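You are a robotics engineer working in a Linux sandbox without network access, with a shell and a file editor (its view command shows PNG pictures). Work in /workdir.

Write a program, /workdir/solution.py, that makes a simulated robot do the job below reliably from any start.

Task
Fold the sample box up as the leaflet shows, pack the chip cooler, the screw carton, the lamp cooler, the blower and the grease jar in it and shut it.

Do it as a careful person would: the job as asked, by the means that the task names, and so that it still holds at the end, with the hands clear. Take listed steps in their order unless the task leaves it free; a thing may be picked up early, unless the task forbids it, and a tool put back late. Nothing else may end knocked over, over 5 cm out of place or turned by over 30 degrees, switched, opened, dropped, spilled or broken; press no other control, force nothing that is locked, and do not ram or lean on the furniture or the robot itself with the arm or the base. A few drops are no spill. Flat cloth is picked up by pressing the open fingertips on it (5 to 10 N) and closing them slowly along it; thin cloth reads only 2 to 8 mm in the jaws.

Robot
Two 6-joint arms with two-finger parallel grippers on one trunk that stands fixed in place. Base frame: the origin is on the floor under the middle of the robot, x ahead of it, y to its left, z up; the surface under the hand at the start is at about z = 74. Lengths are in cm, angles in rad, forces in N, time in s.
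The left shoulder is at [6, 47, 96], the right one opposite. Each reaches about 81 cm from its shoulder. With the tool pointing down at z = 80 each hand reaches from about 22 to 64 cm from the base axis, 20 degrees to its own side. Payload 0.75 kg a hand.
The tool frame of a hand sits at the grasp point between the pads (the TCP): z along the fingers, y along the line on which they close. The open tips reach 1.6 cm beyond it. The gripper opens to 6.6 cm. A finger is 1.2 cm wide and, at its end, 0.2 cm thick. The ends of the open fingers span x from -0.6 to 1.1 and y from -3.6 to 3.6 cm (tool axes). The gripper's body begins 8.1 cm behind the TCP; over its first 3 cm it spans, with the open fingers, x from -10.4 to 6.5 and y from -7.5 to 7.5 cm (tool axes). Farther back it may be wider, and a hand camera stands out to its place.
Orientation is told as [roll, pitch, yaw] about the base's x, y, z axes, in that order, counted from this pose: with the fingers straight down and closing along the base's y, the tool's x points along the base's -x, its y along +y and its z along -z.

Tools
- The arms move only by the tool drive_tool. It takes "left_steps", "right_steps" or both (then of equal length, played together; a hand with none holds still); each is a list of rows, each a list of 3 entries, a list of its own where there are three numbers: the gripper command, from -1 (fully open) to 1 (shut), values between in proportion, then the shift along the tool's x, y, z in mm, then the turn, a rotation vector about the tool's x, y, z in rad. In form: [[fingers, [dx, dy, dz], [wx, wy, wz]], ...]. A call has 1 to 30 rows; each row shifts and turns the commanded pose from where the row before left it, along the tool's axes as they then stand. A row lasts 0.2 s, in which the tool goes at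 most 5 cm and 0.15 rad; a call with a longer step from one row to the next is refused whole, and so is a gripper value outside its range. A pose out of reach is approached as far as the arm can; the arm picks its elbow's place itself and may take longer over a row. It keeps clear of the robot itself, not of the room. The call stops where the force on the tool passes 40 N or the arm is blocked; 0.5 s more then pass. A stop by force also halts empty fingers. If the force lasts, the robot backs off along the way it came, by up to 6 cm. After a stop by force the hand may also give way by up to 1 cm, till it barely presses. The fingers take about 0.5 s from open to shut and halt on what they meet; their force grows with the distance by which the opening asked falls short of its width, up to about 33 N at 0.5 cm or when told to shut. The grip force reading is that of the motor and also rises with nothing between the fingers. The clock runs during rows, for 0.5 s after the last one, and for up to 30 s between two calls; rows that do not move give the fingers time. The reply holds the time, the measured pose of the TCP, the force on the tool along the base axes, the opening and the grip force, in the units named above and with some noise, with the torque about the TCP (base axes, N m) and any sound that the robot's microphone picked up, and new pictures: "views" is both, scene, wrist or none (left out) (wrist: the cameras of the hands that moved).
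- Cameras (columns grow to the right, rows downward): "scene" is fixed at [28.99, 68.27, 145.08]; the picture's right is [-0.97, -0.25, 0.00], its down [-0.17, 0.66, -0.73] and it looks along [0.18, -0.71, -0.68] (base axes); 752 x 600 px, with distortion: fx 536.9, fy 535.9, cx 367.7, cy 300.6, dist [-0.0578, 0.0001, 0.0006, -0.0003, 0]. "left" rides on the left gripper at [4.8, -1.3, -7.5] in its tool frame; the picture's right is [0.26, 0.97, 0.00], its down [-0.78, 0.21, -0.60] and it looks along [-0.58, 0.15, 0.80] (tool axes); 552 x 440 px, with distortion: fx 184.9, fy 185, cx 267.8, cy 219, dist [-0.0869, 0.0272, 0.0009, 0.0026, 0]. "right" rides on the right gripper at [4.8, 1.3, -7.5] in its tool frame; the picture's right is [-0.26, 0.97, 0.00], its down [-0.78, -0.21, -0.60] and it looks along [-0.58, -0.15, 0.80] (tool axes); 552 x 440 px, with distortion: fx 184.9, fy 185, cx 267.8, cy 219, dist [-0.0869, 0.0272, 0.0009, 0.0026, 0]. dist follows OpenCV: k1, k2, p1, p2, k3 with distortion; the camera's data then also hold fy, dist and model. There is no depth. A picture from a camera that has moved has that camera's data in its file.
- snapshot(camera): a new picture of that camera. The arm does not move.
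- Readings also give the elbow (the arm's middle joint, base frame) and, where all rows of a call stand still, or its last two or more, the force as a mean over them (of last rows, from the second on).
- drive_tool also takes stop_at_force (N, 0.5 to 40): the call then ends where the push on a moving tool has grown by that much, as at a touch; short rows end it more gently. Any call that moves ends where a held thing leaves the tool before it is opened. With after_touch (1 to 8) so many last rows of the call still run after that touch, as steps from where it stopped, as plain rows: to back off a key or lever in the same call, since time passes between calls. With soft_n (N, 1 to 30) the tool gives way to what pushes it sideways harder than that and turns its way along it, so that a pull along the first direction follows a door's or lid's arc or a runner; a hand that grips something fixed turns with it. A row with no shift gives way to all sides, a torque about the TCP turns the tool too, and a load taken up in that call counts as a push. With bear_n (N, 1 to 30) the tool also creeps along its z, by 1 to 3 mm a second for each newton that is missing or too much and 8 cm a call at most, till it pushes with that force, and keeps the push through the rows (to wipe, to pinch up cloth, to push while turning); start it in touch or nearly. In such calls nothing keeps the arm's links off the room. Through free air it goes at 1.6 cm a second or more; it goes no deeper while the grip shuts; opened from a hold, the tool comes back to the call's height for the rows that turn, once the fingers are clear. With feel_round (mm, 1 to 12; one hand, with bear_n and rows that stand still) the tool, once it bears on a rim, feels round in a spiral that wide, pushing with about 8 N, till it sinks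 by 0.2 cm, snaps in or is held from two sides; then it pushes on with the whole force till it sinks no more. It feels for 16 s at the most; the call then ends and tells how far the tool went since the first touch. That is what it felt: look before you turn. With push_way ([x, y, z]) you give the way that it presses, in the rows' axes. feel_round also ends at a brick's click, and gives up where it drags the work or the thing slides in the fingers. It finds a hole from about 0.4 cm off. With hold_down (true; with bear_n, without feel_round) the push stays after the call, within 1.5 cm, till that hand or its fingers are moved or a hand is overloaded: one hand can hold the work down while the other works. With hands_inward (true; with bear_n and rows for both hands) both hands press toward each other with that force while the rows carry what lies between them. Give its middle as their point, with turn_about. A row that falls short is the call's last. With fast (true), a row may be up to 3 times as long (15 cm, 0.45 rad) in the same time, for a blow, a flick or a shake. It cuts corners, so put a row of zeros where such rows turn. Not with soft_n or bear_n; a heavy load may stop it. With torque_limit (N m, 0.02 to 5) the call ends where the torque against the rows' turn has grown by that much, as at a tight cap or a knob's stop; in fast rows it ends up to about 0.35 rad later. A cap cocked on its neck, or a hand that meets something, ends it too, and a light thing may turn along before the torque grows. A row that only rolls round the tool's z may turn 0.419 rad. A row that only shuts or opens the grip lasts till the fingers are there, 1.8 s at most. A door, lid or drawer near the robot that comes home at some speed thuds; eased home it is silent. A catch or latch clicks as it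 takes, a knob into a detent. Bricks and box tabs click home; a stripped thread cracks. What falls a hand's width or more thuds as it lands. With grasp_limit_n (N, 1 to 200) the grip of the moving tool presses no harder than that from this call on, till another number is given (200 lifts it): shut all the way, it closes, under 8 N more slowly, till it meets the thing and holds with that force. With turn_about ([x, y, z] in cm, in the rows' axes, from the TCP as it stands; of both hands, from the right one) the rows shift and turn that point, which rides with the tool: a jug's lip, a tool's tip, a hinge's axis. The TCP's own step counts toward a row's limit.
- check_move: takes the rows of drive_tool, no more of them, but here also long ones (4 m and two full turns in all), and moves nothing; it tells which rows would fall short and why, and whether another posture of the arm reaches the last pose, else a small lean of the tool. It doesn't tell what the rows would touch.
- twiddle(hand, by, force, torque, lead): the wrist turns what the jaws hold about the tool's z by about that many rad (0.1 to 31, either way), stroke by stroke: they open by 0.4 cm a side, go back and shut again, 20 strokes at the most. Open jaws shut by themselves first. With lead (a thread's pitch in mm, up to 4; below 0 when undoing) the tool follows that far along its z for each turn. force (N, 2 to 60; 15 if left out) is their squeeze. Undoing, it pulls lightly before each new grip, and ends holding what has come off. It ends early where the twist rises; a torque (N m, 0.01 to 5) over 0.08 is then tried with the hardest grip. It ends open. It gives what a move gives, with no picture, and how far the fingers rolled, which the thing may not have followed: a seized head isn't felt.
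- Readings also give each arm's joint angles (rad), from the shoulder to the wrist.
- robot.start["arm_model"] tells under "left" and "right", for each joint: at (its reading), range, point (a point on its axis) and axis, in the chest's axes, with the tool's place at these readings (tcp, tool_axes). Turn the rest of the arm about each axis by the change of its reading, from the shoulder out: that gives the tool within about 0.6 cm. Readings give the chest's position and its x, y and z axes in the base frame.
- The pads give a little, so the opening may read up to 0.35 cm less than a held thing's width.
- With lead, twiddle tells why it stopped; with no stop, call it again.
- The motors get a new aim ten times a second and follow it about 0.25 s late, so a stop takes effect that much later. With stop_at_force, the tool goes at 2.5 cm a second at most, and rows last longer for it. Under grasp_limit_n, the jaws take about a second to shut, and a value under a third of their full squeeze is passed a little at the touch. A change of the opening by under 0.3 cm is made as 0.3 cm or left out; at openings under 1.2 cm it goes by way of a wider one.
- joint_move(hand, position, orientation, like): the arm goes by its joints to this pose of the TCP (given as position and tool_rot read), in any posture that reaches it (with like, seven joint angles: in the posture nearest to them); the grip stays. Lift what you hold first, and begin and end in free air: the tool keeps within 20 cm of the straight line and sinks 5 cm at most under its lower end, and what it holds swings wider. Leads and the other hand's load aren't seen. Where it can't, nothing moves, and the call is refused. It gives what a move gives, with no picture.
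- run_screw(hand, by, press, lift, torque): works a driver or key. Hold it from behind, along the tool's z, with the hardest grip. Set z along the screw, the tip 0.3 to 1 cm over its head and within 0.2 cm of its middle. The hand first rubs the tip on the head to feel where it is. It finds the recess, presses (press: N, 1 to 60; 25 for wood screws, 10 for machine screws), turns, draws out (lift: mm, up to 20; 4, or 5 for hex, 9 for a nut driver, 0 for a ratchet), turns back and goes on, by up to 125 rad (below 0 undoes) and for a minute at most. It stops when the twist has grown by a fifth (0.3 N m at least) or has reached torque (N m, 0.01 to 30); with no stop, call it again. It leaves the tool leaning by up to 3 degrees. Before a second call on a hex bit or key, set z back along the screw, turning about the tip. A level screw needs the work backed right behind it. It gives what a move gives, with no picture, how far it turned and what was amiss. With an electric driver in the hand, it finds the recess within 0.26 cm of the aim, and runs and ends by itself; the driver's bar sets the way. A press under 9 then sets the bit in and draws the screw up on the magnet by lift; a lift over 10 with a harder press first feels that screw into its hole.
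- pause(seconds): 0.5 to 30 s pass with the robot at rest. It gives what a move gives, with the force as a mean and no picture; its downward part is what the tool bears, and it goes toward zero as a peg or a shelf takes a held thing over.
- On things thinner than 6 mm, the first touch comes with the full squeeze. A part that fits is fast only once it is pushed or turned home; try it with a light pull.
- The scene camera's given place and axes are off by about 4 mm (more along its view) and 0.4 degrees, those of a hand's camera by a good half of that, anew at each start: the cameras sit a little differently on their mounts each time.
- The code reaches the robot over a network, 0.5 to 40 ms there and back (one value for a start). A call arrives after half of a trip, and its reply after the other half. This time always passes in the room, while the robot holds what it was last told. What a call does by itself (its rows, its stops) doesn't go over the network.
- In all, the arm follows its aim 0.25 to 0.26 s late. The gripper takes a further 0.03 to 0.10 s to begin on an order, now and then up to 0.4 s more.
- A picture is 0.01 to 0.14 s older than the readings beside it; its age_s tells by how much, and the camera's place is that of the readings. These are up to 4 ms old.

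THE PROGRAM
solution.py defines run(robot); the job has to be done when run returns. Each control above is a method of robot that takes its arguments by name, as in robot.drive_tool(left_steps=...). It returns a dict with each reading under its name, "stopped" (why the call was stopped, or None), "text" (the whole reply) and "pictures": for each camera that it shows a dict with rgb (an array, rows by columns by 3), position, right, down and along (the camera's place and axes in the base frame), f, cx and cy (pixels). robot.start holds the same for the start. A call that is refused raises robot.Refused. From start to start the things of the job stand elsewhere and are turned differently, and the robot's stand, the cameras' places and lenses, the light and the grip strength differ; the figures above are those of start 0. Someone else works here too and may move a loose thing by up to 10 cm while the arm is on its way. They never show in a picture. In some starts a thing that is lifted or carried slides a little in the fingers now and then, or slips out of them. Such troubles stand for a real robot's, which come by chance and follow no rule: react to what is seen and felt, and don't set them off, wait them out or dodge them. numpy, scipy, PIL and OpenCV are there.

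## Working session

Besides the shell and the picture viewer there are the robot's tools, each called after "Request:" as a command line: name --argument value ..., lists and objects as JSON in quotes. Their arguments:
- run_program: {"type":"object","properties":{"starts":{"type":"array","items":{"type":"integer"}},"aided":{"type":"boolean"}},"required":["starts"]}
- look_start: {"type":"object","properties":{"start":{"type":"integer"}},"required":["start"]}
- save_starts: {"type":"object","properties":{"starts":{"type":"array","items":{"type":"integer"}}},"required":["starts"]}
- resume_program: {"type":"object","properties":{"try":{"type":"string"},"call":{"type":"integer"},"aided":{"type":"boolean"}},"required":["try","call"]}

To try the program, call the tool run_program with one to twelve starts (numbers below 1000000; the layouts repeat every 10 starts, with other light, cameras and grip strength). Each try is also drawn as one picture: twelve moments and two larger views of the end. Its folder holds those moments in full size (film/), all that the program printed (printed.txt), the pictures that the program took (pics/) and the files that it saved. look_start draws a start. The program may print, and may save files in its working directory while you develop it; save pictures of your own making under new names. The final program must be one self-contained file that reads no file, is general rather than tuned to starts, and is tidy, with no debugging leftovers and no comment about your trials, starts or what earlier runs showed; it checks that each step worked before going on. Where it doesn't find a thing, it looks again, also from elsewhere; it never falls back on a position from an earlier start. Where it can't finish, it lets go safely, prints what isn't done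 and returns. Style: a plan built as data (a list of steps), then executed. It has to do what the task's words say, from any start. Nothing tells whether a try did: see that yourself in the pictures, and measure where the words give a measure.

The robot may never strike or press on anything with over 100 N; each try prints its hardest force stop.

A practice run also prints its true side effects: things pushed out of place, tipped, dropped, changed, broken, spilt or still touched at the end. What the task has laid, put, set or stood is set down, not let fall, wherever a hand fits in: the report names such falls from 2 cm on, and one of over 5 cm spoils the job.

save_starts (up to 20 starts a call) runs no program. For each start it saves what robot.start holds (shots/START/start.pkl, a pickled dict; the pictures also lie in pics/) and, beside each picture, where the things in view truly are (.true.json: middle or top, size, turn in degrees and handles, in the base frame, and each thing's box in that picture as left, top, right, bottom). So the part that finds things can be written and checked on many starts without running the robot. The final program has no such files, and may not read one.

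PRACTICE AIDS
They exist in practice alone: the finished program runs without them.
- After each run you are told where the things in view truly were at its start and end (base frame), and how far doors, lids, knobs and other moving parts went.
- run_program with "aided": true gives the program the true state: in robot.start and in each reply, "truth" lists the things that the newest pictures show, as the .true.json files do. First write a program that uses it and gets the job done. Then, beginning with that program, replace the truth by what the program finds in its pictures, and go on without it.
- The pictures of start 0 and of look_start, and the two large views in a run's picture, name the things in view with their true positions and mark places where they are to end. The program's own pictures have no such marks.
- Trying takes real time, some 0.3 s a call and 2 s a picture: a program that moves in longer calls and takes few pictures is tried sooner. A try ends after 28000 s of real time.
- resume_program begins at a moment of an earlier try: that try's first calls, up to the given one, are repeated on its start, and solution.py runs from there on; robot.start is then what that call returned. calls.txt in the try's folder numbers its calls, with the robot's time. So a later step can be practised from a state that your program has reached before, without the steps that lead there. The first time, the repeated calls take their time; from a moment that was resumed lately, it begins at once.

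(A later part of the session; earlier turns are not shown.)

```bash
cd /workdir/dev; cat cam.py model.py see.py track.py
```

```text
class Cam:
    def __init__(s, p):
        s.rgb = p.get('rgb')
        R = np.column_stack([p['right'], p['down'], p['along']])
        u, _, vt = np.linalg.svd(R)
        s.T = pose(u @ vt, p['position'])
        s.K = np.array([[p['f'], 0, p['cx']], [0, p.get('fy', p['f']), p['cy']], [0, 0, 1.0]])
        s.d = np.array(p.get('dist', np.zeros(5)), float)

    def pix(s, Pc):
        z = np.maximum(Pc[..., 2], 1e-3)
        x, y = Pc[..., 0] / z, Pc[..., 1] / z
        r2 = np.minimum(x * x + y * y, 6.0)
        k1, k2, p1, p2, k3 = s.d
        g = 1 + r2 * (k1 + r2 * (k2 + r2 * k3))
        return np.stack([s.K[0, 0] * (x * g + 2 * p1 * x * y + p2 * (r2 + 2 * x * x)) + s.K[0, 2],
                         s.K[1, 1] * (y * g + p1 * (r2 + 2 * y * y) + 2 * p2 * x * y) + s.K[1, 2]], -1)

    def proj(s, P):
        return s.pix(xf(inv(s.T), P))

    def rays(s, uv):
        uv = np.asarray(uv, float).reshape(-1, 1, 2)
        n = cv2.undistortPointsIter(uv, s.K, s.d, None, None, (3, 30, 1e-7)).reshape(-1, 2)
        return np.c_[n, np.ones(len(n))] @ s.T[:3, :3].T

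    def on_plane(s, uv, z):
        d = s.rays(uv)
        return s.T[:3, 3] + d * ((z - s.T[2, 3]) / d[:, 2])[:, None]
TABLE = 74.0
CARD = 0.28
HX, HY, WALL = 10.15, 8.65, 5.12


def mirrored(pts):
    return [(-x, y) for x, y in pts]


def whole(pts):
    return pts + mirrored(pts)[::-1]


SIDE = [(HX, -8.33), (15.27, -8.33), (15.27, 8.33), (HX, 8.33)]
EAR = [(10.45, 8.33), (15.08, 8.33), (15.08, 12.4), (14.2, 14.2), (10.45, 14.2)]
FRONT_EAR = [(10.45, -8.33), (15.08, -8.33), (15.08, -12.5), (14.2, -14.35), (10.45, -14.35)]
WING = [(9.65, 14.35), (10.9, 14.7), (12.2, 15.8), (13.97, 19.0), (13.97, 27.7), (9.65, 29.48)]
# name: (parent, a point on the crease, the way the panel runs from it, outline on the flat blank)
PANELS = {
    'base': (None, None, None, whole([(HX, -HY), (HX, HY)])),
    'near': ('base', (-HX, 0), (-1, 0), mirrored(SIDE)),
    'far': ('base', (HX, 0), (1, 0), SIDE),
    'near_front': ('near', (0, -8.33), (0, -1), mirrored(FRONT_EAR)),
    'far_front': ('far', (0, -8.33), (0, -1), FRONT_EAR),
    'near_back': ('near', (0, 8.33), (0, 1), mirrored(EAR)),
    'far_back': ('far', (0, 8.33), (0, 1), EAR),
    'front': ('base', (0, -HY), (0, -1), whole([(10.22, -13.77), (10.22, -HY)])),
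    'rim': ('front', (0, -13.77), (0, -1), whole([(9.9, -14.44), (9.9, -13.77)])),
    'inner': ('rim', (0, -14.44), (0, -1), whole([(9.75, -19.42), (9.75, -14.44)])),
    'back': ('base', (0, HY), (0, 1), whole([(HX, HY), (HX, 13.77)])),
    'lid': ('back', (0, 13.77), (0, 1), whole([(9.65, 13.77), (9.65, 30.05)])),
    'near_wing': ('lid', (-9.65, 0), (-1, 0), mirrored(WING)),
    'far_wing': ('lid', (9.65, 0), (1, 0), WING),
    'tuck': ('lid', (0, 30.05), (0, 1), whole([(9.15, 30.05), (8.0, 34.35)])),
}
NAMES = list(PANELS)
IX = {n: i for i, n in enumerate(NAMES)}
SLOT = [(3.8, -8.2), (7.4, -8.2), (7.4, -7.78), (3.8, -7.78)]


def outline(name):
    P = np.array(PANELS[name][3], float)
    Q = np.roll(P, -1, 0)
    return P if np.sum(P[:, 0] * Q[:, 1] - P[:, 1] * Q[:, 0]) > 0 else P[::-1]


OUTLINES = [outline(n) for n in NAMES]


def panel_frames(B, q):
    """Where each panel's flat coordinates lie, for base pose B and crease angles q (degrees)."""
    F = [B]
    for i, n in enumerate(NAMES[1:], 1):
        parent, p, d, _ = PANELS[n]
        a = rad(q[i])
        c, s = math.cos(a), math.sin(a)
        u, w = np.array([d[0], d[1], 0.0]), np.array([0, 0, 1.0])
        R = np.eye(3) + (c - 1) * (np.outer(u, u) + np.outer(w, w)) + s * (np.outer(w, u) - np.outer(u, w))
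        p = np.array([p[0], p[1], 0.0])
        F.append(F[IX[parent]] @ pose(R, p - R @ p))
    return np.array(F)


def edge_samples(gap=0.6):
    """Points on the cut edges (kind 0) and creases (kind 1): panel, x, y, outward x, y, kind."""
    out = []
    for i, P in enumerate(OUTLINES):
        for a, b in zip(P, np.roll(P, -1, 0)):
            L = np.linalg.norm(b - a)
            t = (b - a) / L
            n = np.array([t[1], -t[0]])
            k = max(1, int(L / gap))
            for f in (np.arange(k) + 0.5) / k:
                p = a + f * (b - a)
                other = [j for j, Q in enumerate(OUTLINES) if j != i and within(Q, (p + 0.03 * n)[None])[0]]
                if NAMES[i] == 'inner' and n[1] < -0.9 and 3.95 < abs(p[0]) < 7.3:
                    p = p + 0.3 * n
                out.append([i, *p, *n, other[0] if other else -1])
    for sx in (1, -1):
        for x in np.arange(4.05, 7.2, 0.5):
            out += [[0, sx * x, SLOT[0][1], 0, 1, -1], [0, sx * x, SLOT[2][1], 0, -1, -1]]
        out += [[0, sx * SLOT[0][0], -7.97, sx, 0, -1], [0, sx * SLOT[1][0], -7.97, -sx, 0, -1]]
    return np.array(out)


def within(P, pts, margin=0.0):
    E = np.roll(P, -1, 0) - P
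    N = np.c_[E[:, 1], -E[:, 0]] / np.linalg.norm(E, axis=1)[:, None]
    return np.all(pts @ N.T - np.sum(N * P, 1) < margin, axis=1)


EDGES = edge_samples()


def box_pose(x, y, yaw):
    return pose(rotv([0, 0, rad(yaw)]), [x, y, TABLE + CARD / 2])
class View(Cam):
    """A picture with the maps that tell card from table, and the arm's joints when it was taken."""

    def __init__(s, p, arm=None):
        super().__init__(p)
        f = cv2.GaussianBlur(s.rgb.astype(np.float32), (0, 0), 0.7)
        s.white, s.light = f.min(2), f.max(2)
        s.green = np.clip(((f[..., 1] - f[..., 0]) / (f[..., 1] + 10) - 0.12) / 0.12, 0, 1) * np.clip((f[..., 1] - 25) / 15, 0, 1)
        s.card = np.clip((s.white - 70) / 50, 0, 1) * (1 - s.green) - s.green
        s.arm, s.given = arm, s.T.copy()
        if arm:
            s.q, s.gap, s.seat = arm.q.copy(), arm.gap, inv(arm.read) @ s.given

    def sees(s, P):
        Pc = xf(inv(s.T), P)
        uv = s.pix(Pc)
        inside = np.all((uv > 4) & (uv < np.array(s.white.shape[::-1]) - 5), -1)
        return uv, inside & (Pc[..., 2] > 1.5) & (np.hypot(Pc[..., 0], Pc[..., 1]) < 2.2 * Pc[..., 2])

    def normals(s, P, along, out):
        """Pixels of edge points, and the edge's outward normal in the picture."""
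        uv = s.proj(P)
        t = s.proj(P + 0.02 * along) - uv
        n = np.c_[t[:, 1], -t[:, 0]] / (np.linalg.norm(t, axis=1)[:, None] + 1e-9)
        return uv, n * np.sign(np.sum(n * (s.proj(P + 0.02 * out) - uv), 1))[:, None]


def sample(img, uv):
    return map_coordinates(img, [uv[..., 1], uv[..., 0]], order=1, mode='nearest')


def find_steps(img, uv, n, reach, gate=None):
    """Strongest fall of brightness along each normal: its pixel and its height."""
    t = np.arange(-reach - 1, reach + 1.1, 0.5)
    S = uv[:, None] + t[None, :, None] * n[:, None]
    v = sample(img, S)
    fall = v[:, :-4] - v[:, 4:]
    worth = fall if gate is None else fall * sample(gate, S[:, 2:-2] + 2.5 * n[:, None])
    k, i = np.clip(worth.argmax(1), 1, fall.shape[1] - 2), np.arange(len(uv))
    a, b, c = fall[i, k - 1], fall[i, k], fall[i, k + 1]
    off = t[2:-2][k] + 0.5 * np.clip((c - a) / (2 * (2 * b - a - c) + 1e-6), -1, 1)
    return uv + off[:, None] * n, worth[i, k]


CUT = EDGES[EDGES[:, 5] < 0]
FLAT = np.c_[CUT[:, 1:3], np.full(len(CUT), CARD / 2)]
FLAT_OUT = np.c_[CUT[:, 3:5], np.zeros(len(CUT))]
FLAT_ALONG = np.cross([0, 0, 1.0], FLAT_OUT)


def blank_score(view, B, band):
    """How well a flat blank at B has card inside its outline and table outside."""
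    total = 0
    for sign in (1, -1):
        uv, ok = view.sees(xf(B, FLAT - sign * band * FLAT_OUT))
        uv = np.rint(uv[ok]).astype(int)
        total += sign * view.card[uv[:, 1], uv[:, 0]].sum()
    return total


def find_blank(view):
    """The flat blank's place, searched for over the whole table."""
    best = []
    for yaw in range(-60, 61, 5):
        best += [(blank_score(view, box_pose(x, y, yaw), 1.5), x, y, yaw) for x in range(30, 62, 2) for y in range(-20, 26, 2)]
    p = np.array(max(best)[1:], float)
    steps = np.array(list(np.ndindex(5, 5, 5))) - 2.0
    for size in (0.6, 0.25):
        p = max(p + steps * size * [1, 1, 2.5], key=lambda c: blank_score(view, box_pose(*c), 1.5 * size))
    return p


def find_table_edge(view):
    """The x at which the table's bright near edge runs."""
    X, Y = np.meshgrid(np.arange(24, 33, 0.1), np.arange(-50, -20))
    return X[0, np.median(np.diff(sample(view.white, view.proj(np.dstack([X, Y, 0 * X + TABLE])))), 0).argmax()]


def sight_blank(view, B, turn):
    """The camera's pose against the flat blank and the weight of that measurement, or None."""
    start, pivot = view.T.copy(), pose(np.eye(3), -view.seat[:3, :3].T @ view.seat[:3, 3] if view.arm else [0, 0, 0])
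    steps = np.array(list(np.ndindex(7, 7, 7))) / 3 - 1
    for size in (turn, turn / 3):
        T = view.T
        trials = [T @ pivot @ pose(rotv(w * size), [0, 0, 0]) @ inv(pivot) for w in steps]
        view.T = max(trials, key=lambda C: blank_score(view, T @ inv(C) @ B, 0.3 + 8 * size))
    P, along, out = xf(B, FLAT), FLAT_ALONG @ B[:3, :3].T, FLAT_OUT @ B[:3, :3].T
    for reach in (12, 8, 5, 3, 2):
        uv, n = view.normals(P, along, out)
        hit, height = find_steps(view.white, uv, n, reach, view.green)
        ok, T = (height > 30) & view.sees(P)[1], view.T
        if ok.sum() < 45:
            return None

        def residuals(x):
            miss = np.sum((view.pix(xf(inv(T @ nudge(x)), P[ok])) - hit[ok]) * n[ok], 1)
            return np.r_[miss, unnudge(inv(start) @ T @ nudge(x)) * [10, 10, 10, 0.5, 0.5, 0.5]]
        fit = least_squares(residuals, np.zeros(6), loss='cauchy', f_scale=max(0.5, reach / 5))
        view.T = T @ nudge(fit.x)
    if np.median(np.abs(fit.fun)) > 0.4:
        return None
    spread = np.linalg.inv(fit.jac.T @ fit.jac) + np.diag([0.001] * 3 + [0.03] * 3) ** 2
    return inv(B) @ view.T, np.linalg.cholesky(np.linalg.inv(spread)).T


def finger_outline(gap):
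    """Points on the fingertips' outline as a hand's camera sees it, and the way it runs (tool frame)."""
    P, along = [], []
    for side in (1, -1):
        a, b = np.array([-0.154, side * gap / 2, 1.6]), np.array([0.906, side * gap / 2, 1.6])
        for p, q in [(a + [-0.3, 0, -1.6], a), (a, b), (b, b + [0.2, side * 1.1, -1.6])]:
            P += [p + (q - p) * t for t in np.linspace(0.2, 0.8, 5)]
            along += [side * (q - p)] * 5
    return np.array(P), np.array(along)


def sight_fingers(views):
    """Where the open fingertips' outline lies in a hand's pictures: points, pixels and normals."""
    view, P, along = views[0], *finger_outline(OPEN)
    light = np.percentile([v.light for v in views], 75, axis=0)
    shift = np.zeros(3)
    for reach in (8, 5, 3, 2):
        def pixels(x, Q=P):
            return view.pix(xf(inv(view.seat), Q) - x)
        uv = pixels(shift)
        t = pixels(shift, P + 0.01 * along) - uv
        n = np.c_[-t[:, 1], t[:, 0]] / np.linalg.norm(t, axis=1)[:, None]
        hit, height = find_steps(light, uv, n, reach)
        ok = height > 20
        shift = least_squares(lambda x: np.r_[np.sum((pixels(x) - hit) * n, 1)[ok], x], shift, loss='soft_l1', f_scale=0.5).x
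    return P[ok], hit[ok], n[ok]


def calibrate(arms, sights, fingers, place):
    """Fits the blank's place and each arm's joint offsets, shift and camera mount to all sightings."""
    prior = np.array([0.015, 0.015, 0.015, 0.05, 0.05, 0.08, 0.4, 0.4, 0.15, 0.005, 0.005, 0.005, 0.25, 0.25, 0.35])

    def apply(x):
        for a, p in zip(arms, x[3:].reshape(-1, 15) * prior):
            a.offsets, a.shift, a.mount = p[:6], p[6:9], nudge(p[9:])
        return box_pose(*(place + x[:3]))

    def residuals(x):
        B, out = apply(x), [x[3:]]
        for view, C, weight in sights:
            if view.arm:
                out.append(weight @ unnudge(inv(B @ C) @ view.arm.true(view.q) @ view.seat @ view.arm.mount))
            else:
                out.append(unnudge(inv(view.given) @ B @ C) / [0.007, 0.007, 0.007, 0.4, 0.4, 0.7])
        for view, (P, hit, n) in fingers:
            out.append(np.sum((view.pix(xf(inv(view.seat @ view.arm.mount), P)) - hit) * n, 1) / 0.8)
        return np.concatenate(out)
    x = least_squares(residuals, np.zeros(3 + 15 * len(arms)), diff_step=None, x_scale=1.0).x
    x = least_squares(residuals, x, loss='soft_l1', f_scale=2.0).x
    apply(x)
    return place + x[:3]
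def sides_of(P):
    return [(P[k % len(P)], P[(k + 1) % len(P)]) for k in range(6)]


FACES = np.array([[[[*a, z], [*b, z]] for a, b in sides_of(P)] for P in OUTLINES for z in (-CARD / 2, CARD / 2)])
OWNER = np.repeat(np.arange(len(NAMES)), 2)


def cut_edges():
    """The blank's cut edges, which are brown: panel, both ends and the outward normal."""
    out = []
    for i, P in enumerate(OUTLINES):
        for a, b in sides_of(P)[:len(P)]:
            n = unit([b[1] - a[1], a[0] - b[0]])
            if not any(within(Q, ((a + b) / 2 + 0.03 * n)[None])[0] for Q in OUTLINES):
                out.append([i, *a, 0, *b, 0, *n, 0])
    out = np.array(out)
    return out[:, 0].astype(int), out[:, 1:].reshape(-1, 3, 3)


CUT_OWNER, CUT_LINES = cut_edges()
# Places in the box's state of parallel creases, where one bending more and the other less looks nearly the same.
IN_LINE = [(3 + IX[a], 3 + IX[b]) for a, b in (('back', 'lid'), ('lid', 'tuck'), ('front', 'inner'), ('rim', 'inner'))]


def units(V):
    return V / (np.linalg.norm(V, axis=-1, keepdims=True) + 1e-12)


def cover(F, eye, rays):
    """How deep (rad) each ray lies within the box's silhouette; below zero it misses the box."""
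    M = F[OWNER]
    V = np.einsum('fij,fekj->kefi', M[:, :3, :3], FACES) + M[:, :3, 3] - eye
    N = units(np.cross(V[0], V[1])) * np.sign(np.sum(M[:, :3, 2] * V[0, 0], 1))[:, None]
    return (N.astype(np.float32).reshape(-1, 3) @ rays.T).reshape(6, len(M), -1).min(0).max(0)


def off_cut(F, eye, rays):
    """How far (rad) each ray passes from the nearest cut edge that faces the camera."""
    M = F[CUT_OWNER]
    A, B, out = np.einsum('fij,fkj->kfi', M[:, :3, :3], CUT_LINES)
    A, B = A + M[:, :3, 3] - eye, B + M[:, :3, 3] - eye
    facing = np.sum(out * units(A + B), 1) < 0.1
    A, B = units(A[facing]), units(B[facing])
    N = units(np.cross(A, B))
    beyond = np.minimum(0, np.minimum(np.cross(N, A) @ rays.T, np.cross(B, N) @ rays.T))
    return np.hypot(N @ rays.T, beyond).min(0, initial=1.0)


class Sight:
    """What a picture tells of the box: rays to card and table, to their boundary and to brown edges."""

    def __init__(s, view):
        s.view, s.eye, s.pixel = view, view.T[:3, 3], 1 / view.K[0, 0]
        f = cv2.GaussianBlur(view.rgb.astype(np.float32), (0, 0), 1.0)
        rows, cols = np.mgrid[4:f.shape[0] - 4:7, 4:f.shape[1] - 4:7].reshape(2, -1)
        label, (rays, near) = view.card[rows, cols], s.cast(np.c_[cols, rows])
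        keep = near & (np.abs(label) > 0.5)
        s.grid, s.label = rays[keep], label[keep]
        tint = f[..., 1] - f[..., 0]
        uv, n = s.ridges(np.hypot(*np.gradient(tint)), tint, 4.0)
        inside = uv - 4 * n
        good = (sample(view.green, uv + 3 * n) > 0.8) & (sample(view.card, inside) > 0.3) & (sample(view.light, uv - 2 * n) > 70)
        uv, n = [v[good][::1 + good.sum() // 600] for v in (uv, n)]
        (s.edge, near), beyond = s.cast(uv), s.cast(uv + 2 * n)[0]
        s.edge, s.beyond = s.edge[near], beyond[near]
        s.band = np.linalg.norm(s.edge - s.beyond, axis=1)
        warm = (f[..., 0] - f[..., 2]) / (f[..., 0] + 20)
        thin = cv2.morphologyEx(np.maximum(warm, -0.03), cv2.MORPH_TOPHAT, np.ones((13, 13), np.uint8))
        crest = (thin > 0.08) & (view.light > 50) & (view.white < 220) & (thin >= 0.9 * cv2.dilate(thin, np.ones((3, 3), np.uint8)))
        uv = np.argwhere(crest)[:, ::-1]
        s.brown = s.cast(uv[::1 + len(uv) // 400])[0]

    def cast(s, uv):
        """Unit rays through pixels, and whether they meet the table where the work goes on."""
        d = units(s.view.rays(uv)) if len(uv) else np.zeros((0, 3))
        P = s.eye + d * ((TABLE - s.eye[2]) / np.minimum(d[:, 2], -1e-3))[:, None]
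        return d.astype(np.float32), (P[:, 0] > 30.3) & (P[:, 0] < np.where(np.abs(P[:, 1]) < 24, 65, 72)) & (np.abs(P[:, 1]) < 61)

    @staticmethod
    def ridges(slope, tint, least):
        """Pixels where the tint changes fastest, and the way in which it grows."""
        at = np.argwhere(slope > least)
        uv = at[:, ::-1].astype(float)
        n = units(np.stack(np.gradient(tint)[::-1], -1)[at[:, 0], at[:, 1]])
        a, b, c = [sample(slope, uv + k * n) for k in (-1, 0, 1)]
        top = (b >= a) & (b > c)
        return (uv + n * ((c - a) / (2 * (2 * b - a - c) + 1e-6))[:, None])[top], n[top]

    def score(s, F, blur):
        near = np.exp(-(off_cut(F, s.eye, s.brown) / blur) ** 2).sum()
        return s.label[cover(F, s.eye, s.grid) > 0].sum() + 0.15 * near

    def misses(s, F):
        return np.r_[cover(F, s.eye, s.beyond) + s.band, off_cut(F, s.eye, s.brown)] / s.pixel


class Box:
    """The box's place (x, y, yaw) and its crease angles, as last seen or expected."""

    def __init__(s, place):
        s.state = np.r_[place, np.zeros(len(NAMES))]
        s.doubt = np.zeros(len(s.state))

    def __getitem__(s, name):
        return s.state[3 + IX[name]]

    def expect(s, name, angle, doubt):
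        s.state[3 + IX[name]], s.doubt[3 + IX[name]] = angle, doubt

    @property
    def pose(s):
        return box_pose(*s.state[:3])

    def frames(s, state=None, **angles):
        state = (s.state if state is None else state).copy()
        for name, angle in angles.items():
            state[3 + IX[name]] = angle
        return panel_frames(box_pose(*state[:3]), state[3:])

    def fit(s, sights, slid=1.5):
        """Fits the state to the sights; returns how many boundary points agree with it, and their share."""
        s.doubt[:3] = slid, slid, 3 * slid
        free, start = np.flatnonzero(s.doubt > 0), s.state.copy()
        doubt = s.doubt[free]

        def state(x):
            full = start.copy()
            full[free] += x * doubt
            return full

        def worth(x, blur):
            F = s.frames(state(x))
            return sum(v.score(F, blur) for v in sights) - 1.5 * x @ x
        x = np.zeros(len(free))
        axes, vague = np.eye(len(start))[:, free], np.r_[[True] * 3, s.doubt[3:] > 4]
        ways = [axes[k] * s.doubt[k] for k in np.flatnonzero(vague)]
        ways += [(axes[i] - axes[j]) * min(s.doubt[[i, j]]) for i, j in IN_LINE if vague[i] and vague[j]]
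        for size, blur in ((0.7, 0.06), (0.5, 0.05), (0.25, 0.03), (0.1, 0.02)):
            for way in ways:
                steps = np.linspace(-3, 3, 7 + 2 * int(size * way.max() / 6))
                x = max((x + size * j * way / doubt for j in steps), key=lambda c: worth(c, blur))
        for scale in (4.0, 1.5, 0.8):
            def residuals(c):
                F = s.frames(state(c))
                m = np.concatenate([v.misses(F) for v in sights]) / scale
                return np.r_[0.5 * m / np.sqrt(1 + m * m / 4), c]
            x = least_squares(residuals, x, jac=lambda c: slopes(residuals, c, 0.004), max_nfev=8).x
        J = slopes(residuals, x, 0.02)
        s.state, s.spread = state(x), np.zeros(len(start))
        s.spread[free] = np.sqrt(np.diag(np.linalg.inv(J.T @ J))) * doubt
        s.doubt[free] = np.clip(3 * s.spread[free], 2, doubt)
        F = s.frames()
        m = np.abs(np.concatenate([v.misses(F)[:len(v.edge)] for v in sights]))
        return np.sum(m < 2), np.sum(m < 2) / max(1, np.sum(m < 20))


def slopes(f, x, step):
    y = f(x)
    return np.array([(f(x + step * e) - y) / step for e in np.eye(len(x))]).T
```

```bash
cd /workdir/dev; cat hold.py shut.py lid.py dbg.py mk.py fin.py sm nn
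```

```text
FLIPS = (1, -1)
FLOOR = CARD / 2


def gap_for(width, angle, u, lean):
    """The opening at which jaws astride a crease hold its flap at this angle."""
    a, p = rad(angle), rad(lean)
    along, normal, closing = np.array([[math.cos(a), math.sin(a)], [math.sin(a), -math.cos(a)], [math.cos(p), math.sin(p)]])
    tip = np.array([u, FLOOR + 0.2 * max(0.0, closing[1])])
    if angle < 90 + lean:
        return (width * along + CARD / 2 * normal - tip) @ closing
    return (CARD / 2 - tip @ normal) / (closing @ normal)


def rest_after(bend):
    return 0.6 * (bend - 15)


class Holder(Bench):
    """Holding the box down, and taking and moving it by a wall."""

    def slants(s, arm, at, tilts, turns=(-50, -25, 0, 25, 50), step=45):
        """Ways of pointing a hand at a place, from about the side of its shoulder."""
        azimuth = math.degrees(math.atan2(*(at - arm.chain.S)[1::-1]))
        return [frame(lean(azimuth + turn, tilt), lean(azimuth + turn + roll, 90)) for tilt in tilts for turn in turns for roll in range(0, 360, step)]

    def press_pose(s, arm, options, work, things):
        """Which of these poses keeps shut fingers best clear of the things and of the other hand's poses, and its cost."""
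        other = s.other(arm)
        swept = np.vstack([np.vstack([xf(T, hand_points(other.side)), arm_line(other, other.joints(T, None)[0])]) for T in work])

        def cost(T):
            return strain(arm, T, things) + short_of(body_gap(T, arm.side, swept), 6, 1.5) + short_of(finger_gap(T, 0, things), 1.2, 0.7) + \
                short_of(cdist(arm_line(arm, arm.joints(T, None)[0]), swept).min(), 10, 2) + 3 * (1 + T[2, 2])
        T = min(options, key=cost)
        note('press', arm.hand, round(cost(T), 1), 'tilt', round(math.degrees(math.acos(-T[2, 2]))), 'gap', round(body_gap(T, arm.side, things), 1))
        return T

    def press(s, arm, T, force=20):
        """Presses the card on the table with shut fingertips, at a pose that rides with the box."""
        T = inv(s.box.pose) @ T
        s.approach(arm, raised(s.box.pose @ T, 8), 0)
        T = s.box.pose @ T
        T = raised(T, 0.5 * abs(T[2, 0]) + 0.2 * abs(T[2, 1]))
        s.rig.move({arm: raised(T, 1.0)}, free=True)
        s.rig.move({arm: T}, speed=0.4)
        s.rig.move({arm: [T] * 3}, push={arm: [0, 0, -force]})
        where(s, arm, 'held')

    def hold(s, arm, y, work):
        """Holds the box down by its floor, clear of the other hand's poses."""
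        options = [tip_pose(R, p) for p in xf(s.box.pose, [[x, y, FLOOR] for x in (-2, 1)]) for R in s.slants(arm, p, (10, 22, 34))]
        s.press(arm, s.press_pose(arm, options, work, s.things(['base'])))

    def unhold(s, arm):
        if arm.push.any():
            s.rig.move({arm: [arm.aim] * 2}, push={arm: [0, 0, 0]})
            s.rig.move({arm: raised(arm.aim, 8)})

    def wall_grip(s, name, at, flip, slant, depth):
        """Tool pose with the jaws on either face of a wall that stands at an angle, slanting along it."""
        lean = np.clip(s.box[name] - 60, -25, 0)
        R = ry(-rad(lean)) @ rotv([rad(slant), 0, 0]) @ frame([0, 0, -1], [flip, 0, 0])
        return crease(s.box.frames(), name, at) @ tip_pose(R, ry(-rad(lean)) @ [0, 0, depth + 0.01 * abs(slant)])

    def handles(s, *names):
        return [(n, at, flip, slant) for n in names if s.box[n] > 24 for at in (-4.5, -2, 0, 2, 4.5) for flip in FLIPS for slant in (-24, -12, 0, 12, 24)]

    def take_wall(s, arm, names, cost=lambda handle, T: 0.0, depth=1.9):
        """Pinches one of the named walls, in the way that costs least."""
        other, things = s.other(arm), s.things(names)
        if not s.handles(*names):
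            raise Failed('a side that should stand lies flat')

        def total(handle):
            T = s.wall_grip(*handle, depth)
            return strain(arm, T, things) + crowding(arm, T, other, [other.aim]) + 0.02 * handle[1] ** 2 + (handle[3] / 30) ** 2 + cost(handle, T)
        best = min(s.handles(*names), key=total)
        note('take', best, round(total(best), 1))
        s.approach(arm, backed(s.wall_grip(*best, depth), 7), OPEN)
        T = s.wall_grip(*best, depth)
        s.rig.move({arm: T}, speed=1.5)
        s.rig.move({arm: [T] * 6}, width=np.linspace(5.5, 0, 6), grasp_limit_n=200, rest=1)
        where(s, arm, 'took')
        if s.box[best[0]] < rest_after(65):
            s.box.expect(best[0], rest_after(65), 8)
        return best, T

    def leave_wall(s, arm):
        s.rig.move({arm: arm.aim}, width=5, grasp_limit_n=200, push={arm: [0, 0, 0]}, rest=1)
        s.rig.move({arm: backed(arm.aim, 7)}, width=OPEN, rest=1)

    def moved_with_box(s, T, place):
        return box_pose(*place) @ inv(s.box.pose) @ T

    def drag(s, arm, place):
        """Draws the box, which this hand has pinched, over the table to a place."""
        goal = s.moved_with_box(arm.aim, place)
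        s.rig.move({arm: [raised(arm.aim, 0.4), raised(goal, 0.4), goal]}, speed=2.0, rest=1)
        s.box.state[:3] = place
        s.box.state[:2] += arm.now[:2, 3] - goal[:2, 3]

    def tipped(s, T, angle):
        """Where a pose that rides with the box lies when the box is tipped about its far edge."""
        hinge = crease(s.box.frames(), 'far', 0)
        return hinge @ pose(ry(rad(angle)), [0, 0, 0]) @ inv(hinge) @ T

    def bent(s, name, T, angle):
        """Where a pose that rides with a side lies when that is bent further."""
        hinge = crease(s.box.frames(), name, 0)
        return hinge @ pose(ry(-rad(angle)), [0, 0, 0]) @ inv(hinge) @ T

    def carry(s, place, slack=(1.5, 1.5, 4)):
        """Takes the box by a standing side and draws it to a place."""
        arm = s.left
        for attempt in range(3 if s.handles('near', 'far') else 0):
            if (np.abs(s.box.state[:3] - place) < slack).all():
                return True
            s.take_wall(arm, ['near', 'far'], lambda handle, T: 2 * effort(arm, [T, s.moved_with_box(T, place)]))
            s.drag(arm, place)
            s.leave_wall(arm)
            s.look(arm, slid=2.0)
        return (np.abs(s.box.state[:3] - place) < [3, 3, 6]).all()

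    def move_box(s, place):
        if not s.carry(place):
            raise Failed('the box could not be moved to where the hands reach it')
LID_HELD = (89, 65, 4.5, 54, 5.3)


class Closer(Packer):
    """Shuts the box: the left hand brings the lid over and backs it, the right steers the tuck in."""

    def across_box(s, arm, tips, pitch, toward):
        """Poses with the open fingertips side by side across the box at these points, pointing along it (y = toward)."""
        ways = [[s.box.pose @ tip_pose(frame(lean(90 * toward, 90 - pitch), [flip, 0, 0]), p) for p in tips] for flip in FLIPS]
        return min(ways, key=lambda poses: effort(arm, poses))

    def lid_push(s, flip, back, lid, d, pitch, gap, off=0.0):
        """The pose in which the upper fingertip touches the lid's back d from its crease, or, below zero, the back wall."""
        R = s.box.pose[:3, :3] @ frame(lean(-90, 90 - pitch), [0, 0, flip])
        spot = xf(s.box.frames(back=back, lid=lid)[IX['lid' if d > 0 else 'back']], [0, HY + WALL + d, -0.25 - off])
        return tip_pose(R, spot, TIP + [0, flip * gap / 2, 0])

    def guide_lid(s, flip, stations, speed=1.5):
        s.rig.move({s.left: [s.lid_push(flip, *station) for station in stations]}, width=[station[4] for station in stations], speed=speed, rest=2)
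        where(s, s.left, 'lid')

    def tuck_push(s, flip, lid, angle, off):
        """The pose and opening in which one fingertip is on the tuck's face and the other on the lid's."""
        H, roll = crease(s.box.frames(lid=lid), 'tuck', 0), rad(28)
        front = ry(-rad(angle)) @ [2.8, 0, -0.2 - off]
        gap = max(3.5, (front[2] + 0.25 + off) / math.cos(roll))
        return H @ tip_pose(ry(roll) @ frame([-1, 0, 0], [0, 0, flip]), front, TIP + [0, flip * gap / 2, 0]), gap

    def lower_lid(s):
        """Raises the back wall and brings the lid down till the wings are in, with the left jaws astride its crease."""
        left, right = s.left, s.right
        stop = s.across_box(right, [[0, -HY - 3, 5], [0, -HY - 0.7, 2.5]], 45, 1)
        back, lid = s.box['back'], s.box['lid']
        if back + lid < 60:
            rise = [(back, lid, 22, 25, 2.5, 2.5), (back, lid, 15, 25, 2.5, 2.5), (back + 15, lid, 14, 28, 2.5), (65, lid, 12, 32, 3), (89, lid + 5, 11, 38, 3)]
        else:
            rise = [(back, lid, 3, 36, 0, 4), (back, lid, 2.5, 36, 0), (62, lid + 5, 2, 35, 0), (62, lid, 0.1, 34, 0), (64, lid, -0.8, 34, 0),
                    (91, lid, -0.8, 36, 0), (91, lid + 5, 0.8, 38, 0)]
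        sink = [(89, lid + 5, 4.5, 40, 4), (89, max(40, lid + 5), 4.5, 46, 6.1), (89, 65, 4.5, 54, 6.1), LID_HELD]
        flip = min(FLIPS, key=lambda f: effort(left, [s.lid_push(f, *station) for station in rise + sink]))
        note('lower', flip, round(effort(left, [s.lid_push(flip, *station) for station in rise + sink]), 1), round(effort(right, stop), 1))
        s.go(right, stop[0], width=OPEN)
        s.rig.move({right: stop[1]})
        s.go(left, s.lid_push(flip, *rise[0]), width=rise[0][4], margin=1, grasp_limit_n=200)
        for stations in (rise[1:], sink[:1], sink[1:3], sink[3:]):
            s.guide_lid(flip, stations)
        s.rig.move({right: backed(stop[0], 5)})
        for name in ('near_back', 'far_back', 'near_wing', 'far_wing'):
            s.box.expect(name, 90, 0)
        return flip

    def expect_lid(s, tuck, doubt):
        s.box.expect('back', 88, 3)
        s.box.expect('lid', 63, 6)
        s.box.expect('tuck', tuck, doubt)

    def bend_tuck(s, flip):
        """Bends the tuck past a right angle, and returns whether it is seen to be so."""
        right, lid, tuck = s.right, s.box['lid'], s.box['tuck']
        path, gaps = zip(*[s.tuck_push(flip, lid, *station) for station in ((tuck, 1.0), (tuck, 0), (max(tuck, 75), 0), (92, 0), (108, 0))])
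        s.rig.move({right: list(path[:2])}, width=gaps[:2], speed=1.5, grasp_limit_n=200)
        for T, gap in zip(path[2:], gaps[2:]):
            s.rig.move({right: T}, width=gap, speed=0.7, push={right: right.push + 0.65 * s.box.pose[:3, 1]}, rest=1)
            s.rig.insist(right, 6)
            where(s, right, f'bent {np.round(right.push,1)}')
        s.expect_lid(100, 25)
        s.look(right, slid=0.5)
        return s.box['tuck'] > 88

    def press_home(s, flip, lid_flip):
        """Steers the bent tuck in behind the front wall and presses the lid down; returns whether it went all the way."""
        left, right = s.left, s.right
        s.rig.move({right: s.tuck_push(flip, 168 - s.box['back'], 108, 0)[0], left: s.lid_push(lid_flip, 89, 78, 4.5, 58, 5.3)}, speed=0.7, rest=2)
        where(s, right, 'entered')
        s.rig.move({right: backed(right.aim, 6), left: s.lid_push(lid_flip, 89, 88, 4.5, 62, 5.3)}, push={right: [0, 0, 0]}, speed=1.5, rest=2)
        where(s, left, 'down')
        s.box.expect('lid', 88, 4)
        s.box.expect('tuck', 90, 4)
        above, on = s.across_box(right, [[0, -6, WALL + h] for h in (5, 0.5)], 65, 1)
        s.go(right, above, width=OPEN)
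        s.rig.move({right: on}, speed=1.0)
        s.rig.move({right: [on] * 2}, push={right: [0, 0, -8]}, rest=2)
        s.rig.dwell(10)
        home = right.now[2, 3] < on[2, 3] + 0.1
        where(s, right, 'pressed')
        s.rig.move({right: above}, push={right: [0, 0, 0]})
        return home

    def tuck_in(s, lid_flip):
        """Gets the tuck in, starting again from the half-shut lid as long as it misses."""
        left, right = s.left, s.right
        s.expect_lid(55, 20)
        flip = min(FLIPS, key=lambda f: effort(right, [s.tuck_push(f, lid, 90, 0)[0] for lid in (65, 78)]))
        note('tuck', flip, round(effort(right, [s.tuck_push(flip, lid, 90, 0)[0] for lid in (65, 78)]), 1))
        for attempt in range(5):
            s.go(right, backed(s.tuck_push(flip, s.box['lid'], s.box['tuck'], 0)[0], 6), width=4, rest=1)
            s.look(right, left, slid=0.5)
            if s.bend_tuck(flip) and s.press_home(flip, lid_flip):
                return
            s.rig.move({right: backed(right.aim, 7)}, push={right: [0, 0, 0]})
            s.guide_lid(lid_flip, [LID_HELD])
            s.expect_lid(55, 20)
        raise Failed('the tuck does not go in')

    def shut(s):
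        """Shuts the lid, and sees that it stays shut when the hands have gone."""
        for attempt in range(3):
            if s.box['back'] > 82 and s.box['back'] + s.box['lid'] > 174:
                return
            s.tuck_in(s.lower_lid())
            s.let_go()
            s.inspect(['back', 'lid', 'tuck'])
        raise Failed('the lid does not stay shut')
# flap: (where along its crease it is worked, how far out and how slanting it is pinched, how far it is turned)
LID_FLAPS = {'near_wing': (25.8, 2.8, 0.2, 120), 'far_wing': (25.8, 2.8, 0.2, 120), 'tuck': (0.0, 1.9, 0.0, 108)}


class Lidder(Builder):
    """The work on the lid, for which the right hand holds the box."""

    def lid_scoop(s, flip):
        """Tool poses in which the lower fingertip goes under the lid's end and takes it up."""
        stations = [(28.5, 0.9, -45), (23, 0.9, -45)] + [(r * math.cos(rad(a)), r * math.sin(rad(a)), 0.37 * a - 50) for a, r in
                                                          ((12, 23), (28, 23), (44, 23), (60, 23), (78, 23), (92, 21.5), (104, 19.5), (116, 19))]
        return [astride(crease(s.box.frames(), 'back', -2), *station, 6, flip, 1) for station in stations]

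    def raise_lid(s, place):
        """Tips the box by its near side so that a finger gets under the lid, and bends the back wall upright."""
        left, right = s.left, s.right
        if s.box['back'] + s.box['lid'] > 33:
            return s.move_box(place)
        s.park(left, width=6)
        swept = skin(s.box.frames(back=90, lid=45), ['base', 'near', 'near_front', 'front', 'rim', 'inner'])
        s.take_wall(right, ['near'], lambda handle, T: 2 * effort(right, [T, s.moved_with_box(T, place)]) + short_of(body_gap(T, right.side, swept), 4))
        s.drag(right, place)
        grip = right.aim
        flip = min(FLIPS, key=lambda f: effort(left, s.lid_scoop(f)))
        note('lid', flip, round(effort(left, s.lid_scoop(flip)), 1))
        for attempt in range(3):
            s.go(left, backed(s.lid_scoop(flip)[0], 6), width=6, rest=1)
            s.look(left, slid=0.5)
            path = s.lid_scoop(flip)
            s.rig.move({right: s.tipped(grip, 13 + 2 * attempt), left: path[0]}, speed=1.0, push={right: [0, 0, 0]}, rest=1)
            s.rig.move({left: path[1]}, speed=1.2)
            where(s, left, 'under')
            s.rig.move({left: path[2], right: grip}, speed=1.2)
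            s.rig.move({right: grip}, push={right: [0, 0, -10]})
            s.rig.move({left: path[3:]}, speed=2.0, rest=2)
            where(s, left, 'up')
            s.rig.move({left: path[-2:4:-1] + [backed(path[5], 7)]}, speed=2.5, rest=1)
            s.box.expect('back', 30, 6)
            s.box.expect('lid', 10, 15)
            s.box.expect('tuck', 0, 4)
            s.look(left, slid=0.5)
            if s.box['back'] + s.box['lid'] > 33:
                s.leave_wall(right)
                return
        raise Failed('the lid could not be raised')

    def flap_frame(s, name, flip, **angles):
        """A lid flap's crease, and in it the tool's axes when it points down the lid with the jaws across it."""
        F = s.box.frames(**angles)
        H = crease(F, name, LID_FLAPS[name][0])
        return H, frame(-H[:3, :3].T @ F[IX['lid'], :3, 1], [0, 0, flip])

    def flap_turn(s, name, flip):
        """Tool poses in which the pinched flap is turned up; for the tuck the lid sinks meanwhile, which spares the wrist."""
        (at, radius, slant, last), path = LID_FLAPS[name], []
        for share in np.linspace(0, 1, 6):
            sink = share * (s.box['back'] + s.box['lid'] - 27) * (name == 'tuck')
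            (H, R), turn = s.flap_frame(name, flip, lid=s.box['lid'] - sink), ry(-rad(s.box[name] + share * (last - s.box[name])))
            path.append(H @ tip_pose(turn @ frame(R[:, 2] - [slant, 0, 0], R[:, 1]), turn[:, 0] * radius))
        return path

    def wing_squeeze(s, name, flip):
        """Tool poses and openings in which one finger takes a raised wing on round and the other backs the lid."""
        (H, R), path, gaps = s.flap_frame(name, flip), [], []
        for angle, off, slack, roll in ((s.box[name], 1.8, 1.4, 48), (s.box[name], 0.4, 1.4, 48), (82, 0.2, 1.1, 46), (96, 0.2, 0.5, 42),
                                        (106, 0.2, 0.2, 37), (124, 0.2, 0.15, 28), (145, 0.2, 0.15, 17), (160, 0.2, 0.1, 10)):
            front, (inward, _, across) = ry(-rad(angle))[:, 0] * 3.3 + [off, 0, 0.15 * (angle > 120)], (ry(rad(roll)) * [-1, 1, 1]).T
            gaps.append(min(OPEN, (front[2] + slack) / across[2]))
            path.append(H @ tip_pose(frame(R[:, 2] + 0.2 * inward, across * flip), front - across * gaps[-1] / 2 - 0.6 * inward))
        return path, gaps

    def fold_flap(s, name, rest):
        """Bends a wing or the tuck flat against the lid, so that it springs back to a right angle."""
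        arm = s.left
        for attempt in range(6):
            if s.box[name] > rest:
                return
            if not s.right.push.any():
                s.hold(s.right, 3.0, [T for n in LID_FLAPS for T in s.flap_turn(n, 1)[::5]])
            turn = s.box[name] < 42

            def poses(flip):
                return s.flap_turn(name, flip) if turn else s.wing_squeeze(name, flip)[0]
            flip = min(FLIPS, key=lambda f: effort(arm, poses(f)) + 0.05 * abs(arm.joints(poses(f)[0], None)[0][5] - arm.q[5]))
            note('flap', name, turn, flip, round(effort(arm, poses(flip)), 1))
            s.go(arm, backed(poses(flip)[0], 10 if name != 'tuck' else 5), width=5, rest=1)
            s.look(arm, slid=0.5)
            if turn:
                path = poses(flip)
                s.rig.move({arm: path[0]}, speed=1.5)
                s.rig.move({arm: path[:1] * 4}, width=np.linspace(3.6, 0, 4), grasp_limit_n=200, rest=1)
                where(s, arm, 'pinched')
                s.rig.move({arm: path[1:]}, speed=1.5)
                s.rig.dwell(8)
                where(s, arm, 'turned')
                s.rig.move({arm: path[-2:2:-1]}, speed=2)
                s.rig.move({arm: path[3]}, width=2.0, rest=1)
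                s.box.expect(name, 0.55 * LID_FLAPS[name][3], 15)
            else:
                path, gaps = s.wing_squeeze(name, flip)
                s.rig.move({arm: path[0]}, width=gaps[0])
                s.rig.move({arm: path[1:3]}, width=gaps[1:3], speed=1.2, push={arm: -1.5 * s.flap_frame(name, flip)[0][:3, 0]})
                where(s, arm, 'square')
                s.rig.move({arm: path[3:6]}, width=gaps[3:6], speed=0.8)
                where(s, arm, 'half')
                s.rig.move({arm: path[6:]}, width=gaps[6:], speed=0.7, push={arm: [0, 0, 0]})
                s.rig.move({arm: path[-1]}, width=gaps[-1] - 0.3 * max(0, attempt - 1), rest=1)
                s.rig.dwell(6)
                where(s, arm, 'squeezed')
                s.rig.move({arm: path[-2:1:-1] + [path[0]]}, width=gaps[-2:1:-1] + gaps[:1], speed=1.5)
                s.box.expect(name, 88, 20)
            s.rig.move({arm: backed(arm.aim, 10 if name != 'tuck' else 5)}, speed=2.5, rest=1)
            s.box.expect('back', s.box['back'], 8)
            s.box.expect('lid', s.box['lid'], 5)
            s.box.expect('tuck', s.box['tuck'], max(5, s.box.doubt[3 + IX['tuck']]))
            s.look(arm, slid=0.5)
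        raise Failed(f'the {name} does not stay bent')
import pickle,base64,zlib
TN={'near':'left side','far':'right side','near_front':'left front ear','far_front':'right front ear','near_back':'left back ear','far_back':'right back ear','front':'front wall','rim':'wall top','inner':'inner wall','back':'back wall','lid':'lid','near_wing':'left lid wing','far_wing':'right lid wing','tuck':'lid flap'}
TG={}; TQ=np.zeros(15); TB=[0,0,0]; SHOTS=[]; BENCH=[]
def tq(r):
    for t in r.get('truth',[]):
        if t['name'] in GOODS: TG[t['name']]=t
        if t['name']=='sample box': TB[:]=[*t['centre'][:2],t['yaw']]
        for k,v in TN.items():
            if t['name']=='sample box '+v: TQ[IX[k]]=t['now']
    return TQ
SH=dict(zip(NAMES,'B n f nF fF nB fB F R I K L nW fW T'.split()))
def angles(q): return ' '.join(f"{SH[n]}{v:.0f}" for n,v in zip(NAMES,q) if abs(v)>1)
LINES=[]; TEXT=[]
def note(*a):
    line=f"{BENCH[0].rig.last['time_s']:.0f} "+' '.join(map(str,a)); LINES.append(line)

def note_if(c,*a):
    if c: note(*a)
def seen(s,sights,count,share,tries):
    q=tq(s.rig.robot.lasttruth); b=s.box.state
    note(f"look#{len(SHOTS)} {count} {share:.2f}{'' if tries==1 else ' x%d'%tries} {np.round(b[:3],1)} {angles(b[3:])} | d{np.round(b[:3]-TB,1)} {angles(q)}")
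    SHOTS.append(dict(state=b.copy(),doubt=s.box.doubt.copy(),truth=(list(TB),q.copy()),views=[dict(png=cv2.imencode('.png',v.view.rgb)[1],T=v.view.T,K=v.view.K,d=v.view.d) for v in sights]))
def spotted(s,view,name,place,quality):
    t=[t for t in s.rig.robot.lasttruth.get('truth',[]) if t['name']==name]
    if SPOT: note('see',view.arm.hand[0] if view.arm else 's',name[:4],f'{quality:.2f}',None if place is None else np.round(place,1),*([np.round(t[0]['centre'],1),t[0]['yaw'],'tilt%s'%t[0].get('tilt')] if t else []))
SPOT=False
def tell(s,a,H,flip,tag):
    T=inv(H)@a.now; i,o=[xf(T,[.38,k*flip*a.gap/2,1.6])[::2] for k in(-1,1)]; r=s.rig.last
    note(f"{tag} {np.round(i,1)} {np.round(o,1)} gap{a.gap} g{r[a.hand+'_grip_force']} F{np.round(a.force)}",angles(tq(r)),np.round(TB,1),'STOP' if r['stopped'] else '')
def torques(s,a,tag):
    r=s.rig.last; J=a.chain.jacobian(a.q); tau=J[:3].T@a.force/100+J[3:].T@np.array(r[a.hand+'_torque']); qc=a.chain.ik(a.cmd,a.q)[0]
    note(tag,'tau',np.round(tau,2),'K*dq',np.round((a.q-qc)*a.STIFF,2),'g',np.round(a.weight(a.q)[1:5],1),'way',a.way,'lever',np.round(J[2,1:3]),'err',np.round((a.q-a.q_aim)*1e3))
def where(s,a,tag):
    r=s.rig.last; B=inv(s.box.pose)
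    if tag[:4] in('carr','grip','at'): tag+=' '+str([(np.round(t['centre'],1).tolist(),t.get('tilt')) for t in TG.values() if np.hypot(*(np.array(t['centre'][:2])-a.now[:2,3]))<3][:1])
    note(f"{tag} {a.hand[0]} tip{np.round(xf(B@a.now,TIP),1)} err{np.round(xf(B@a.now,TIP)-xf(B@a.aim,TIP),1)} gap{a.gap} g{r[a.hand+'_grip_force']} F{np.round(a.force)}"+(f" o{s.other(a).force[2]:.0f}/{s.other(a).read[2,3]:.2f}" if s.other(a).push.any() else ''),angles(tq(r)),np.round(TB,1),'STOP' if r['stopped'] else '')
Arm.force=property(lambda a:np.array(BENCH[0].rig.last[a.hand+'_force']))
class Spy:
    def __init__(s,robot): s.robot=robot; s.start=robot.start; s.Refused=robot.Refused; s.lasttruth={}
    def __getattr__(s,k):
        f=getattr(s.robot,k)
        def call(**kw):
            r=f(**kw)
            if 'truth' in r: s.lasttruth=r; tq(r)
            if r.get('stopped'): note('STOP',k,r['stopped'][:70],np.round(r['left_force']),np.round(r['right_force']))
            odd={a:b for a,b in r.items() if a not in s.start and a not in('stopped','truth','text','pictures','taken','stops so far') and 'mean' not in a and 'allow' not in a and not a.startswith('stopped')}
            if odd: note('ODD',k,str(odd)[:250])
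            return r
        return call
def dump(o):
    if isinstance(o,(Arm,Rig,Bench,Box,Chain)): return {'@':type(o).__name__,**{k:dump(v) for k,v in o.__dict__.items() if k not in('robot','last','left','right','arms')}}
    return o
def checkpoint(s,k):
    pickle.dump(dict(step=k,time=s.rig.last['time_s'],bench=dump(s),arms={h:dump(a) for h,a in s.rig.arms.items()},TQ=TQ,TB=TB),open(f'ck{k}.pkl','wb'))
def load(d):
    if isinstance(d,dict) and '@' in d:
        o=object.__new__(Job if d['@']=='Job' else globals()[d['@']]); o.__dict__.update({k:load(v) for k,v in d.items() if k not in('@','force')}); return o
    return d
def restore(robot,blob):
    c=pickle.loads(zlib.decompress(base64.b64decode(blob))); s=load(c['bench']); g=s.rig
    g.robot,g.last,g.arms=robot,robot.start,{h:load(a) for h,a in c['arms'].items()}
    s.goods=getattr(s,'goods',{}); s.table_edge=getattr(s,'table_edge',28.0)
    g.clicks=getattr(g,'clicks',0); s.left,s.right=g.left,g.right=g.arms['left'],g.arms['right']; TQ[:]=c['TQ']; TB[:]=c['TB']
    for a in g.arms.values(): a.update(robot.start); a.finger=0; a.unsure=bool(np.abs(a.push).sum()==0 and (a.width>6 or a.now[2,3]>84))
    return s,c['step']
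def run(robot):
    np.set_printoptions(suppress=True,linewidth=200)
    robot=Spy(robot)
    s,k0=restore(robot,BLOB) if BLOB else (Job(robot),0)
    BENCH[:]=[s]; SHOTS.clear(); LINES.clear()
    try:
        for k,step in list(enumerate(PLAN))[k0:UNTIL]:
            note('==',k,step.action.__name__,*step.args[:1]); why=s.carry_out(step)
            if why: print('FAILED',k,why); break
            checkpoint(s,k+1)
    finally:
        note('END',angles(TQ),'|',*[f"{n[:2]}{np.round(xf(inv(box_pose(*TB)),t['centre']),1)}" for n,t in TG.items()])
        pickle.dump(SHOTS,open('shots.pkl','wb')); open('notes.txt','w').write('\n'.join(LINES)+'\n')
        if VERBOSE: print('\n'.join(LINES[-3:]))
#!/usr/bin/env python3
"""mk.py [until] [run step] [-v]: builds the dev solution, optionally resuming from a checkpoint"""
import sys,pickle,base64,zlib,glob,os
os.chdir(os.path.dirname(os.path.abspath(__file__)))
a=[x for x in sys.argv[1:] if x!='-v']; blob=None
if len(a)>1:
    d=glob.glob(f'../runs/{a[1]}*')[0]; raw=open(f'{d}/ck{a[2]}.pkl','rb').read(); t=pickle.loads(raw)['time']; blob=base64.b64encode(zlib.compress(raw)).decode()
    c=[l.split() for l in open(d+'/calls.txt') if l[0].isdigit()]
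    print('resume',os.path.basename(d),[' '.join(l) for l in c if abs(float(l[1])-t)<.06],t)
parts=[f for f in open('parts.txt').read().split()]
src='\n\n'.join(open(p+'.py').read() for p in parts+['dbg'])
open('../solution.py','w').write(src+f"\nUNTIL={a[0] if a else 99}\nVERBOSE={'-v' in sys.argv}\nBLOB={blob!r}\n")
compile(open('../solution.py').read(),'s','exec')
#!/usr/bin/env python3
"""fin.py: builds the final solution"""
import re,os,ast,io,tokenize,collections
os.chdir(os.path.dirname(os.path.abspath(__file__)))
HEAD=dict(kin='The arms',cam='Cameras',model='The box',arm='Moving the arms',see='Calibrating on the flat blank',track='Following the box as it is folded',
 goods='The things to pack',room='Clearances',job='The work',plan='The plan')
def section(p):
    t=''.join(l for l in open(p+'.py') if not re.match(r'\s*(note|note_if|seen|spotted|tell|where)\(',l)).strip('\n')+'\n'
    return (f'# ---- {HEAD[p]} '.ljust(100,'-')+'\n\n' if p in HEAD else '')+t
src=open('head.py').read()+'\n\n'.join(section(p) for p in open('parts.main').read().split()+['main'])
tree=ast.parse(src)
names=collections.Counter(t.string for t in tokenize.generate_tokens(io.StringIO(src).readline) if t.type==tokenize.NAME)
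for n in ast.walk(tree):
    if isinstance(n,(ast.FunctionDef,ast.ClassDef)):
        if names[n.name]<2 and n.name not in('run','__init__','__getitem__'): print('unused def',n.name)
    if isinstance(n,ast.FunctionDef):
        st={x.id for x in ast.walk(n) if isinstance(x,ast.Name) and isinstance(x.ctx,ast.Store)}|{a.arg for a in n.args.args}
        ld={x.id for x in ast.walk(n) if isinstance(x,ast.Name) and isinstance(x.ctx,ast.Load)}
        u=st-ld-{'_','s','attempt'}
        if u: print('unused in',n.name,u)
for n in tree.body:
    for x in ast.walk(n) if isinstance(n,(ast.Assign,ast.Import,ast.ImportFrom)) else []:
        k=x.id if isinstance(x,ast.Name) and isinstance(x.ctx,ast.Store) else (x.asname or x.name) if isinstance(x,ast.alias) else None
        if k and names[k]<2: print('unused global',k)
at=collections.Counter((x.attr,type(x.ctx).__name__) for x in ast.walk(tree) if isinstance(x,ast.Attribute))
print('write-only attrs',[a for a,c in at if c=='Store' and not at[a,'Load']])
open('../solution.py','w').write(src); print(len(src.splitlines()),'lines')
#!/usr/bin/env python3
"""sm RUN: one line a start: steps that were unusual, and the end state"""
import sys,glob,re
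USUAL=dict(zip(range(23),[130,25,70,32,25,35,24,60,60,14,62,80,46,78,62,28,34,36,33,33,33,12,92]))
for d in sorted(glob.glob(f'/workdir/runs/{sys.argv[1]}*')):
    L=open(d+'/notes.txt').read().splitlines(); out=[]; steps=[(i,l) for i,l in enumerate(L) if ' == ' in l]
    for (i,l),(j,m) in zip(steps,steps[1:]+[(len(L),L[-1])]):
        k=int(l.split()[2]); st=sum(x.split()[1]=='STOP' for x in L[i:j] if 'left the tool' not in x)
        sb=sum('SETBACK' in x for x in L[i:j]); sl=sum('left the tool' in x for x in L[i:j])*(15<k<22 or k<4); mv=sum(x.split()[1]=='moved' for x in L[i:j]); t=int(m.split()[0])-int(l.split()[0])
        if st+sb+sl+mv or t>USUAL[k]: out.append(f"{k}:{t}"+'!'*st+'#'*sb+'~'*sl+'>'*mv)
    p=open(d+'/printed.txt').read().strip().splitlines(); e=L[-1]; g=re.findall(r'\[([^]]*)\]',e.split('|')[-1]); g=[[float(x) for x in a.split()] for a in g]
    print(d.split('_')[-1],' '.join(out),'|',' '.join(re.findall(r'\b(?:K|L|nW|fW|T)-?\d+',e.split('|')[0])),'in',sum(abs(a[0])<9 and abs(a[1])<7 and a[2]<2 for a in g),p[-1][:90] if p else '')
#!/bin/bash
# nn RUN [from [to]]: compact notes between steps
d=$(ls -d /workdir/runs/$1* | tail -1)
sed -n "/== ${2:-0} /,/== ${3:-99} /p" $d/notes.txt | sed -E 's/np.float64//g; s/  */ /g; s/\[ /[/g; s/ \]/]/g; s/ fW1( |$)/ /; s/stopped in row/row/; s/: the force on the tool passed its limit at 40 N.*//; s/look#([0-9]+ [0-9]+ [0-9.]+) \[[^]]*\]/look\1/; s/ (nF|fF|nB|fB)(8[5-9]|9[0-2])//g; s/ n8[89] f8[89]//g; s/ F(89|90) R(7[6-9]|8[01]) I(9[89]|10[0-4])//g' | cut -c1-${W:-170}
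```

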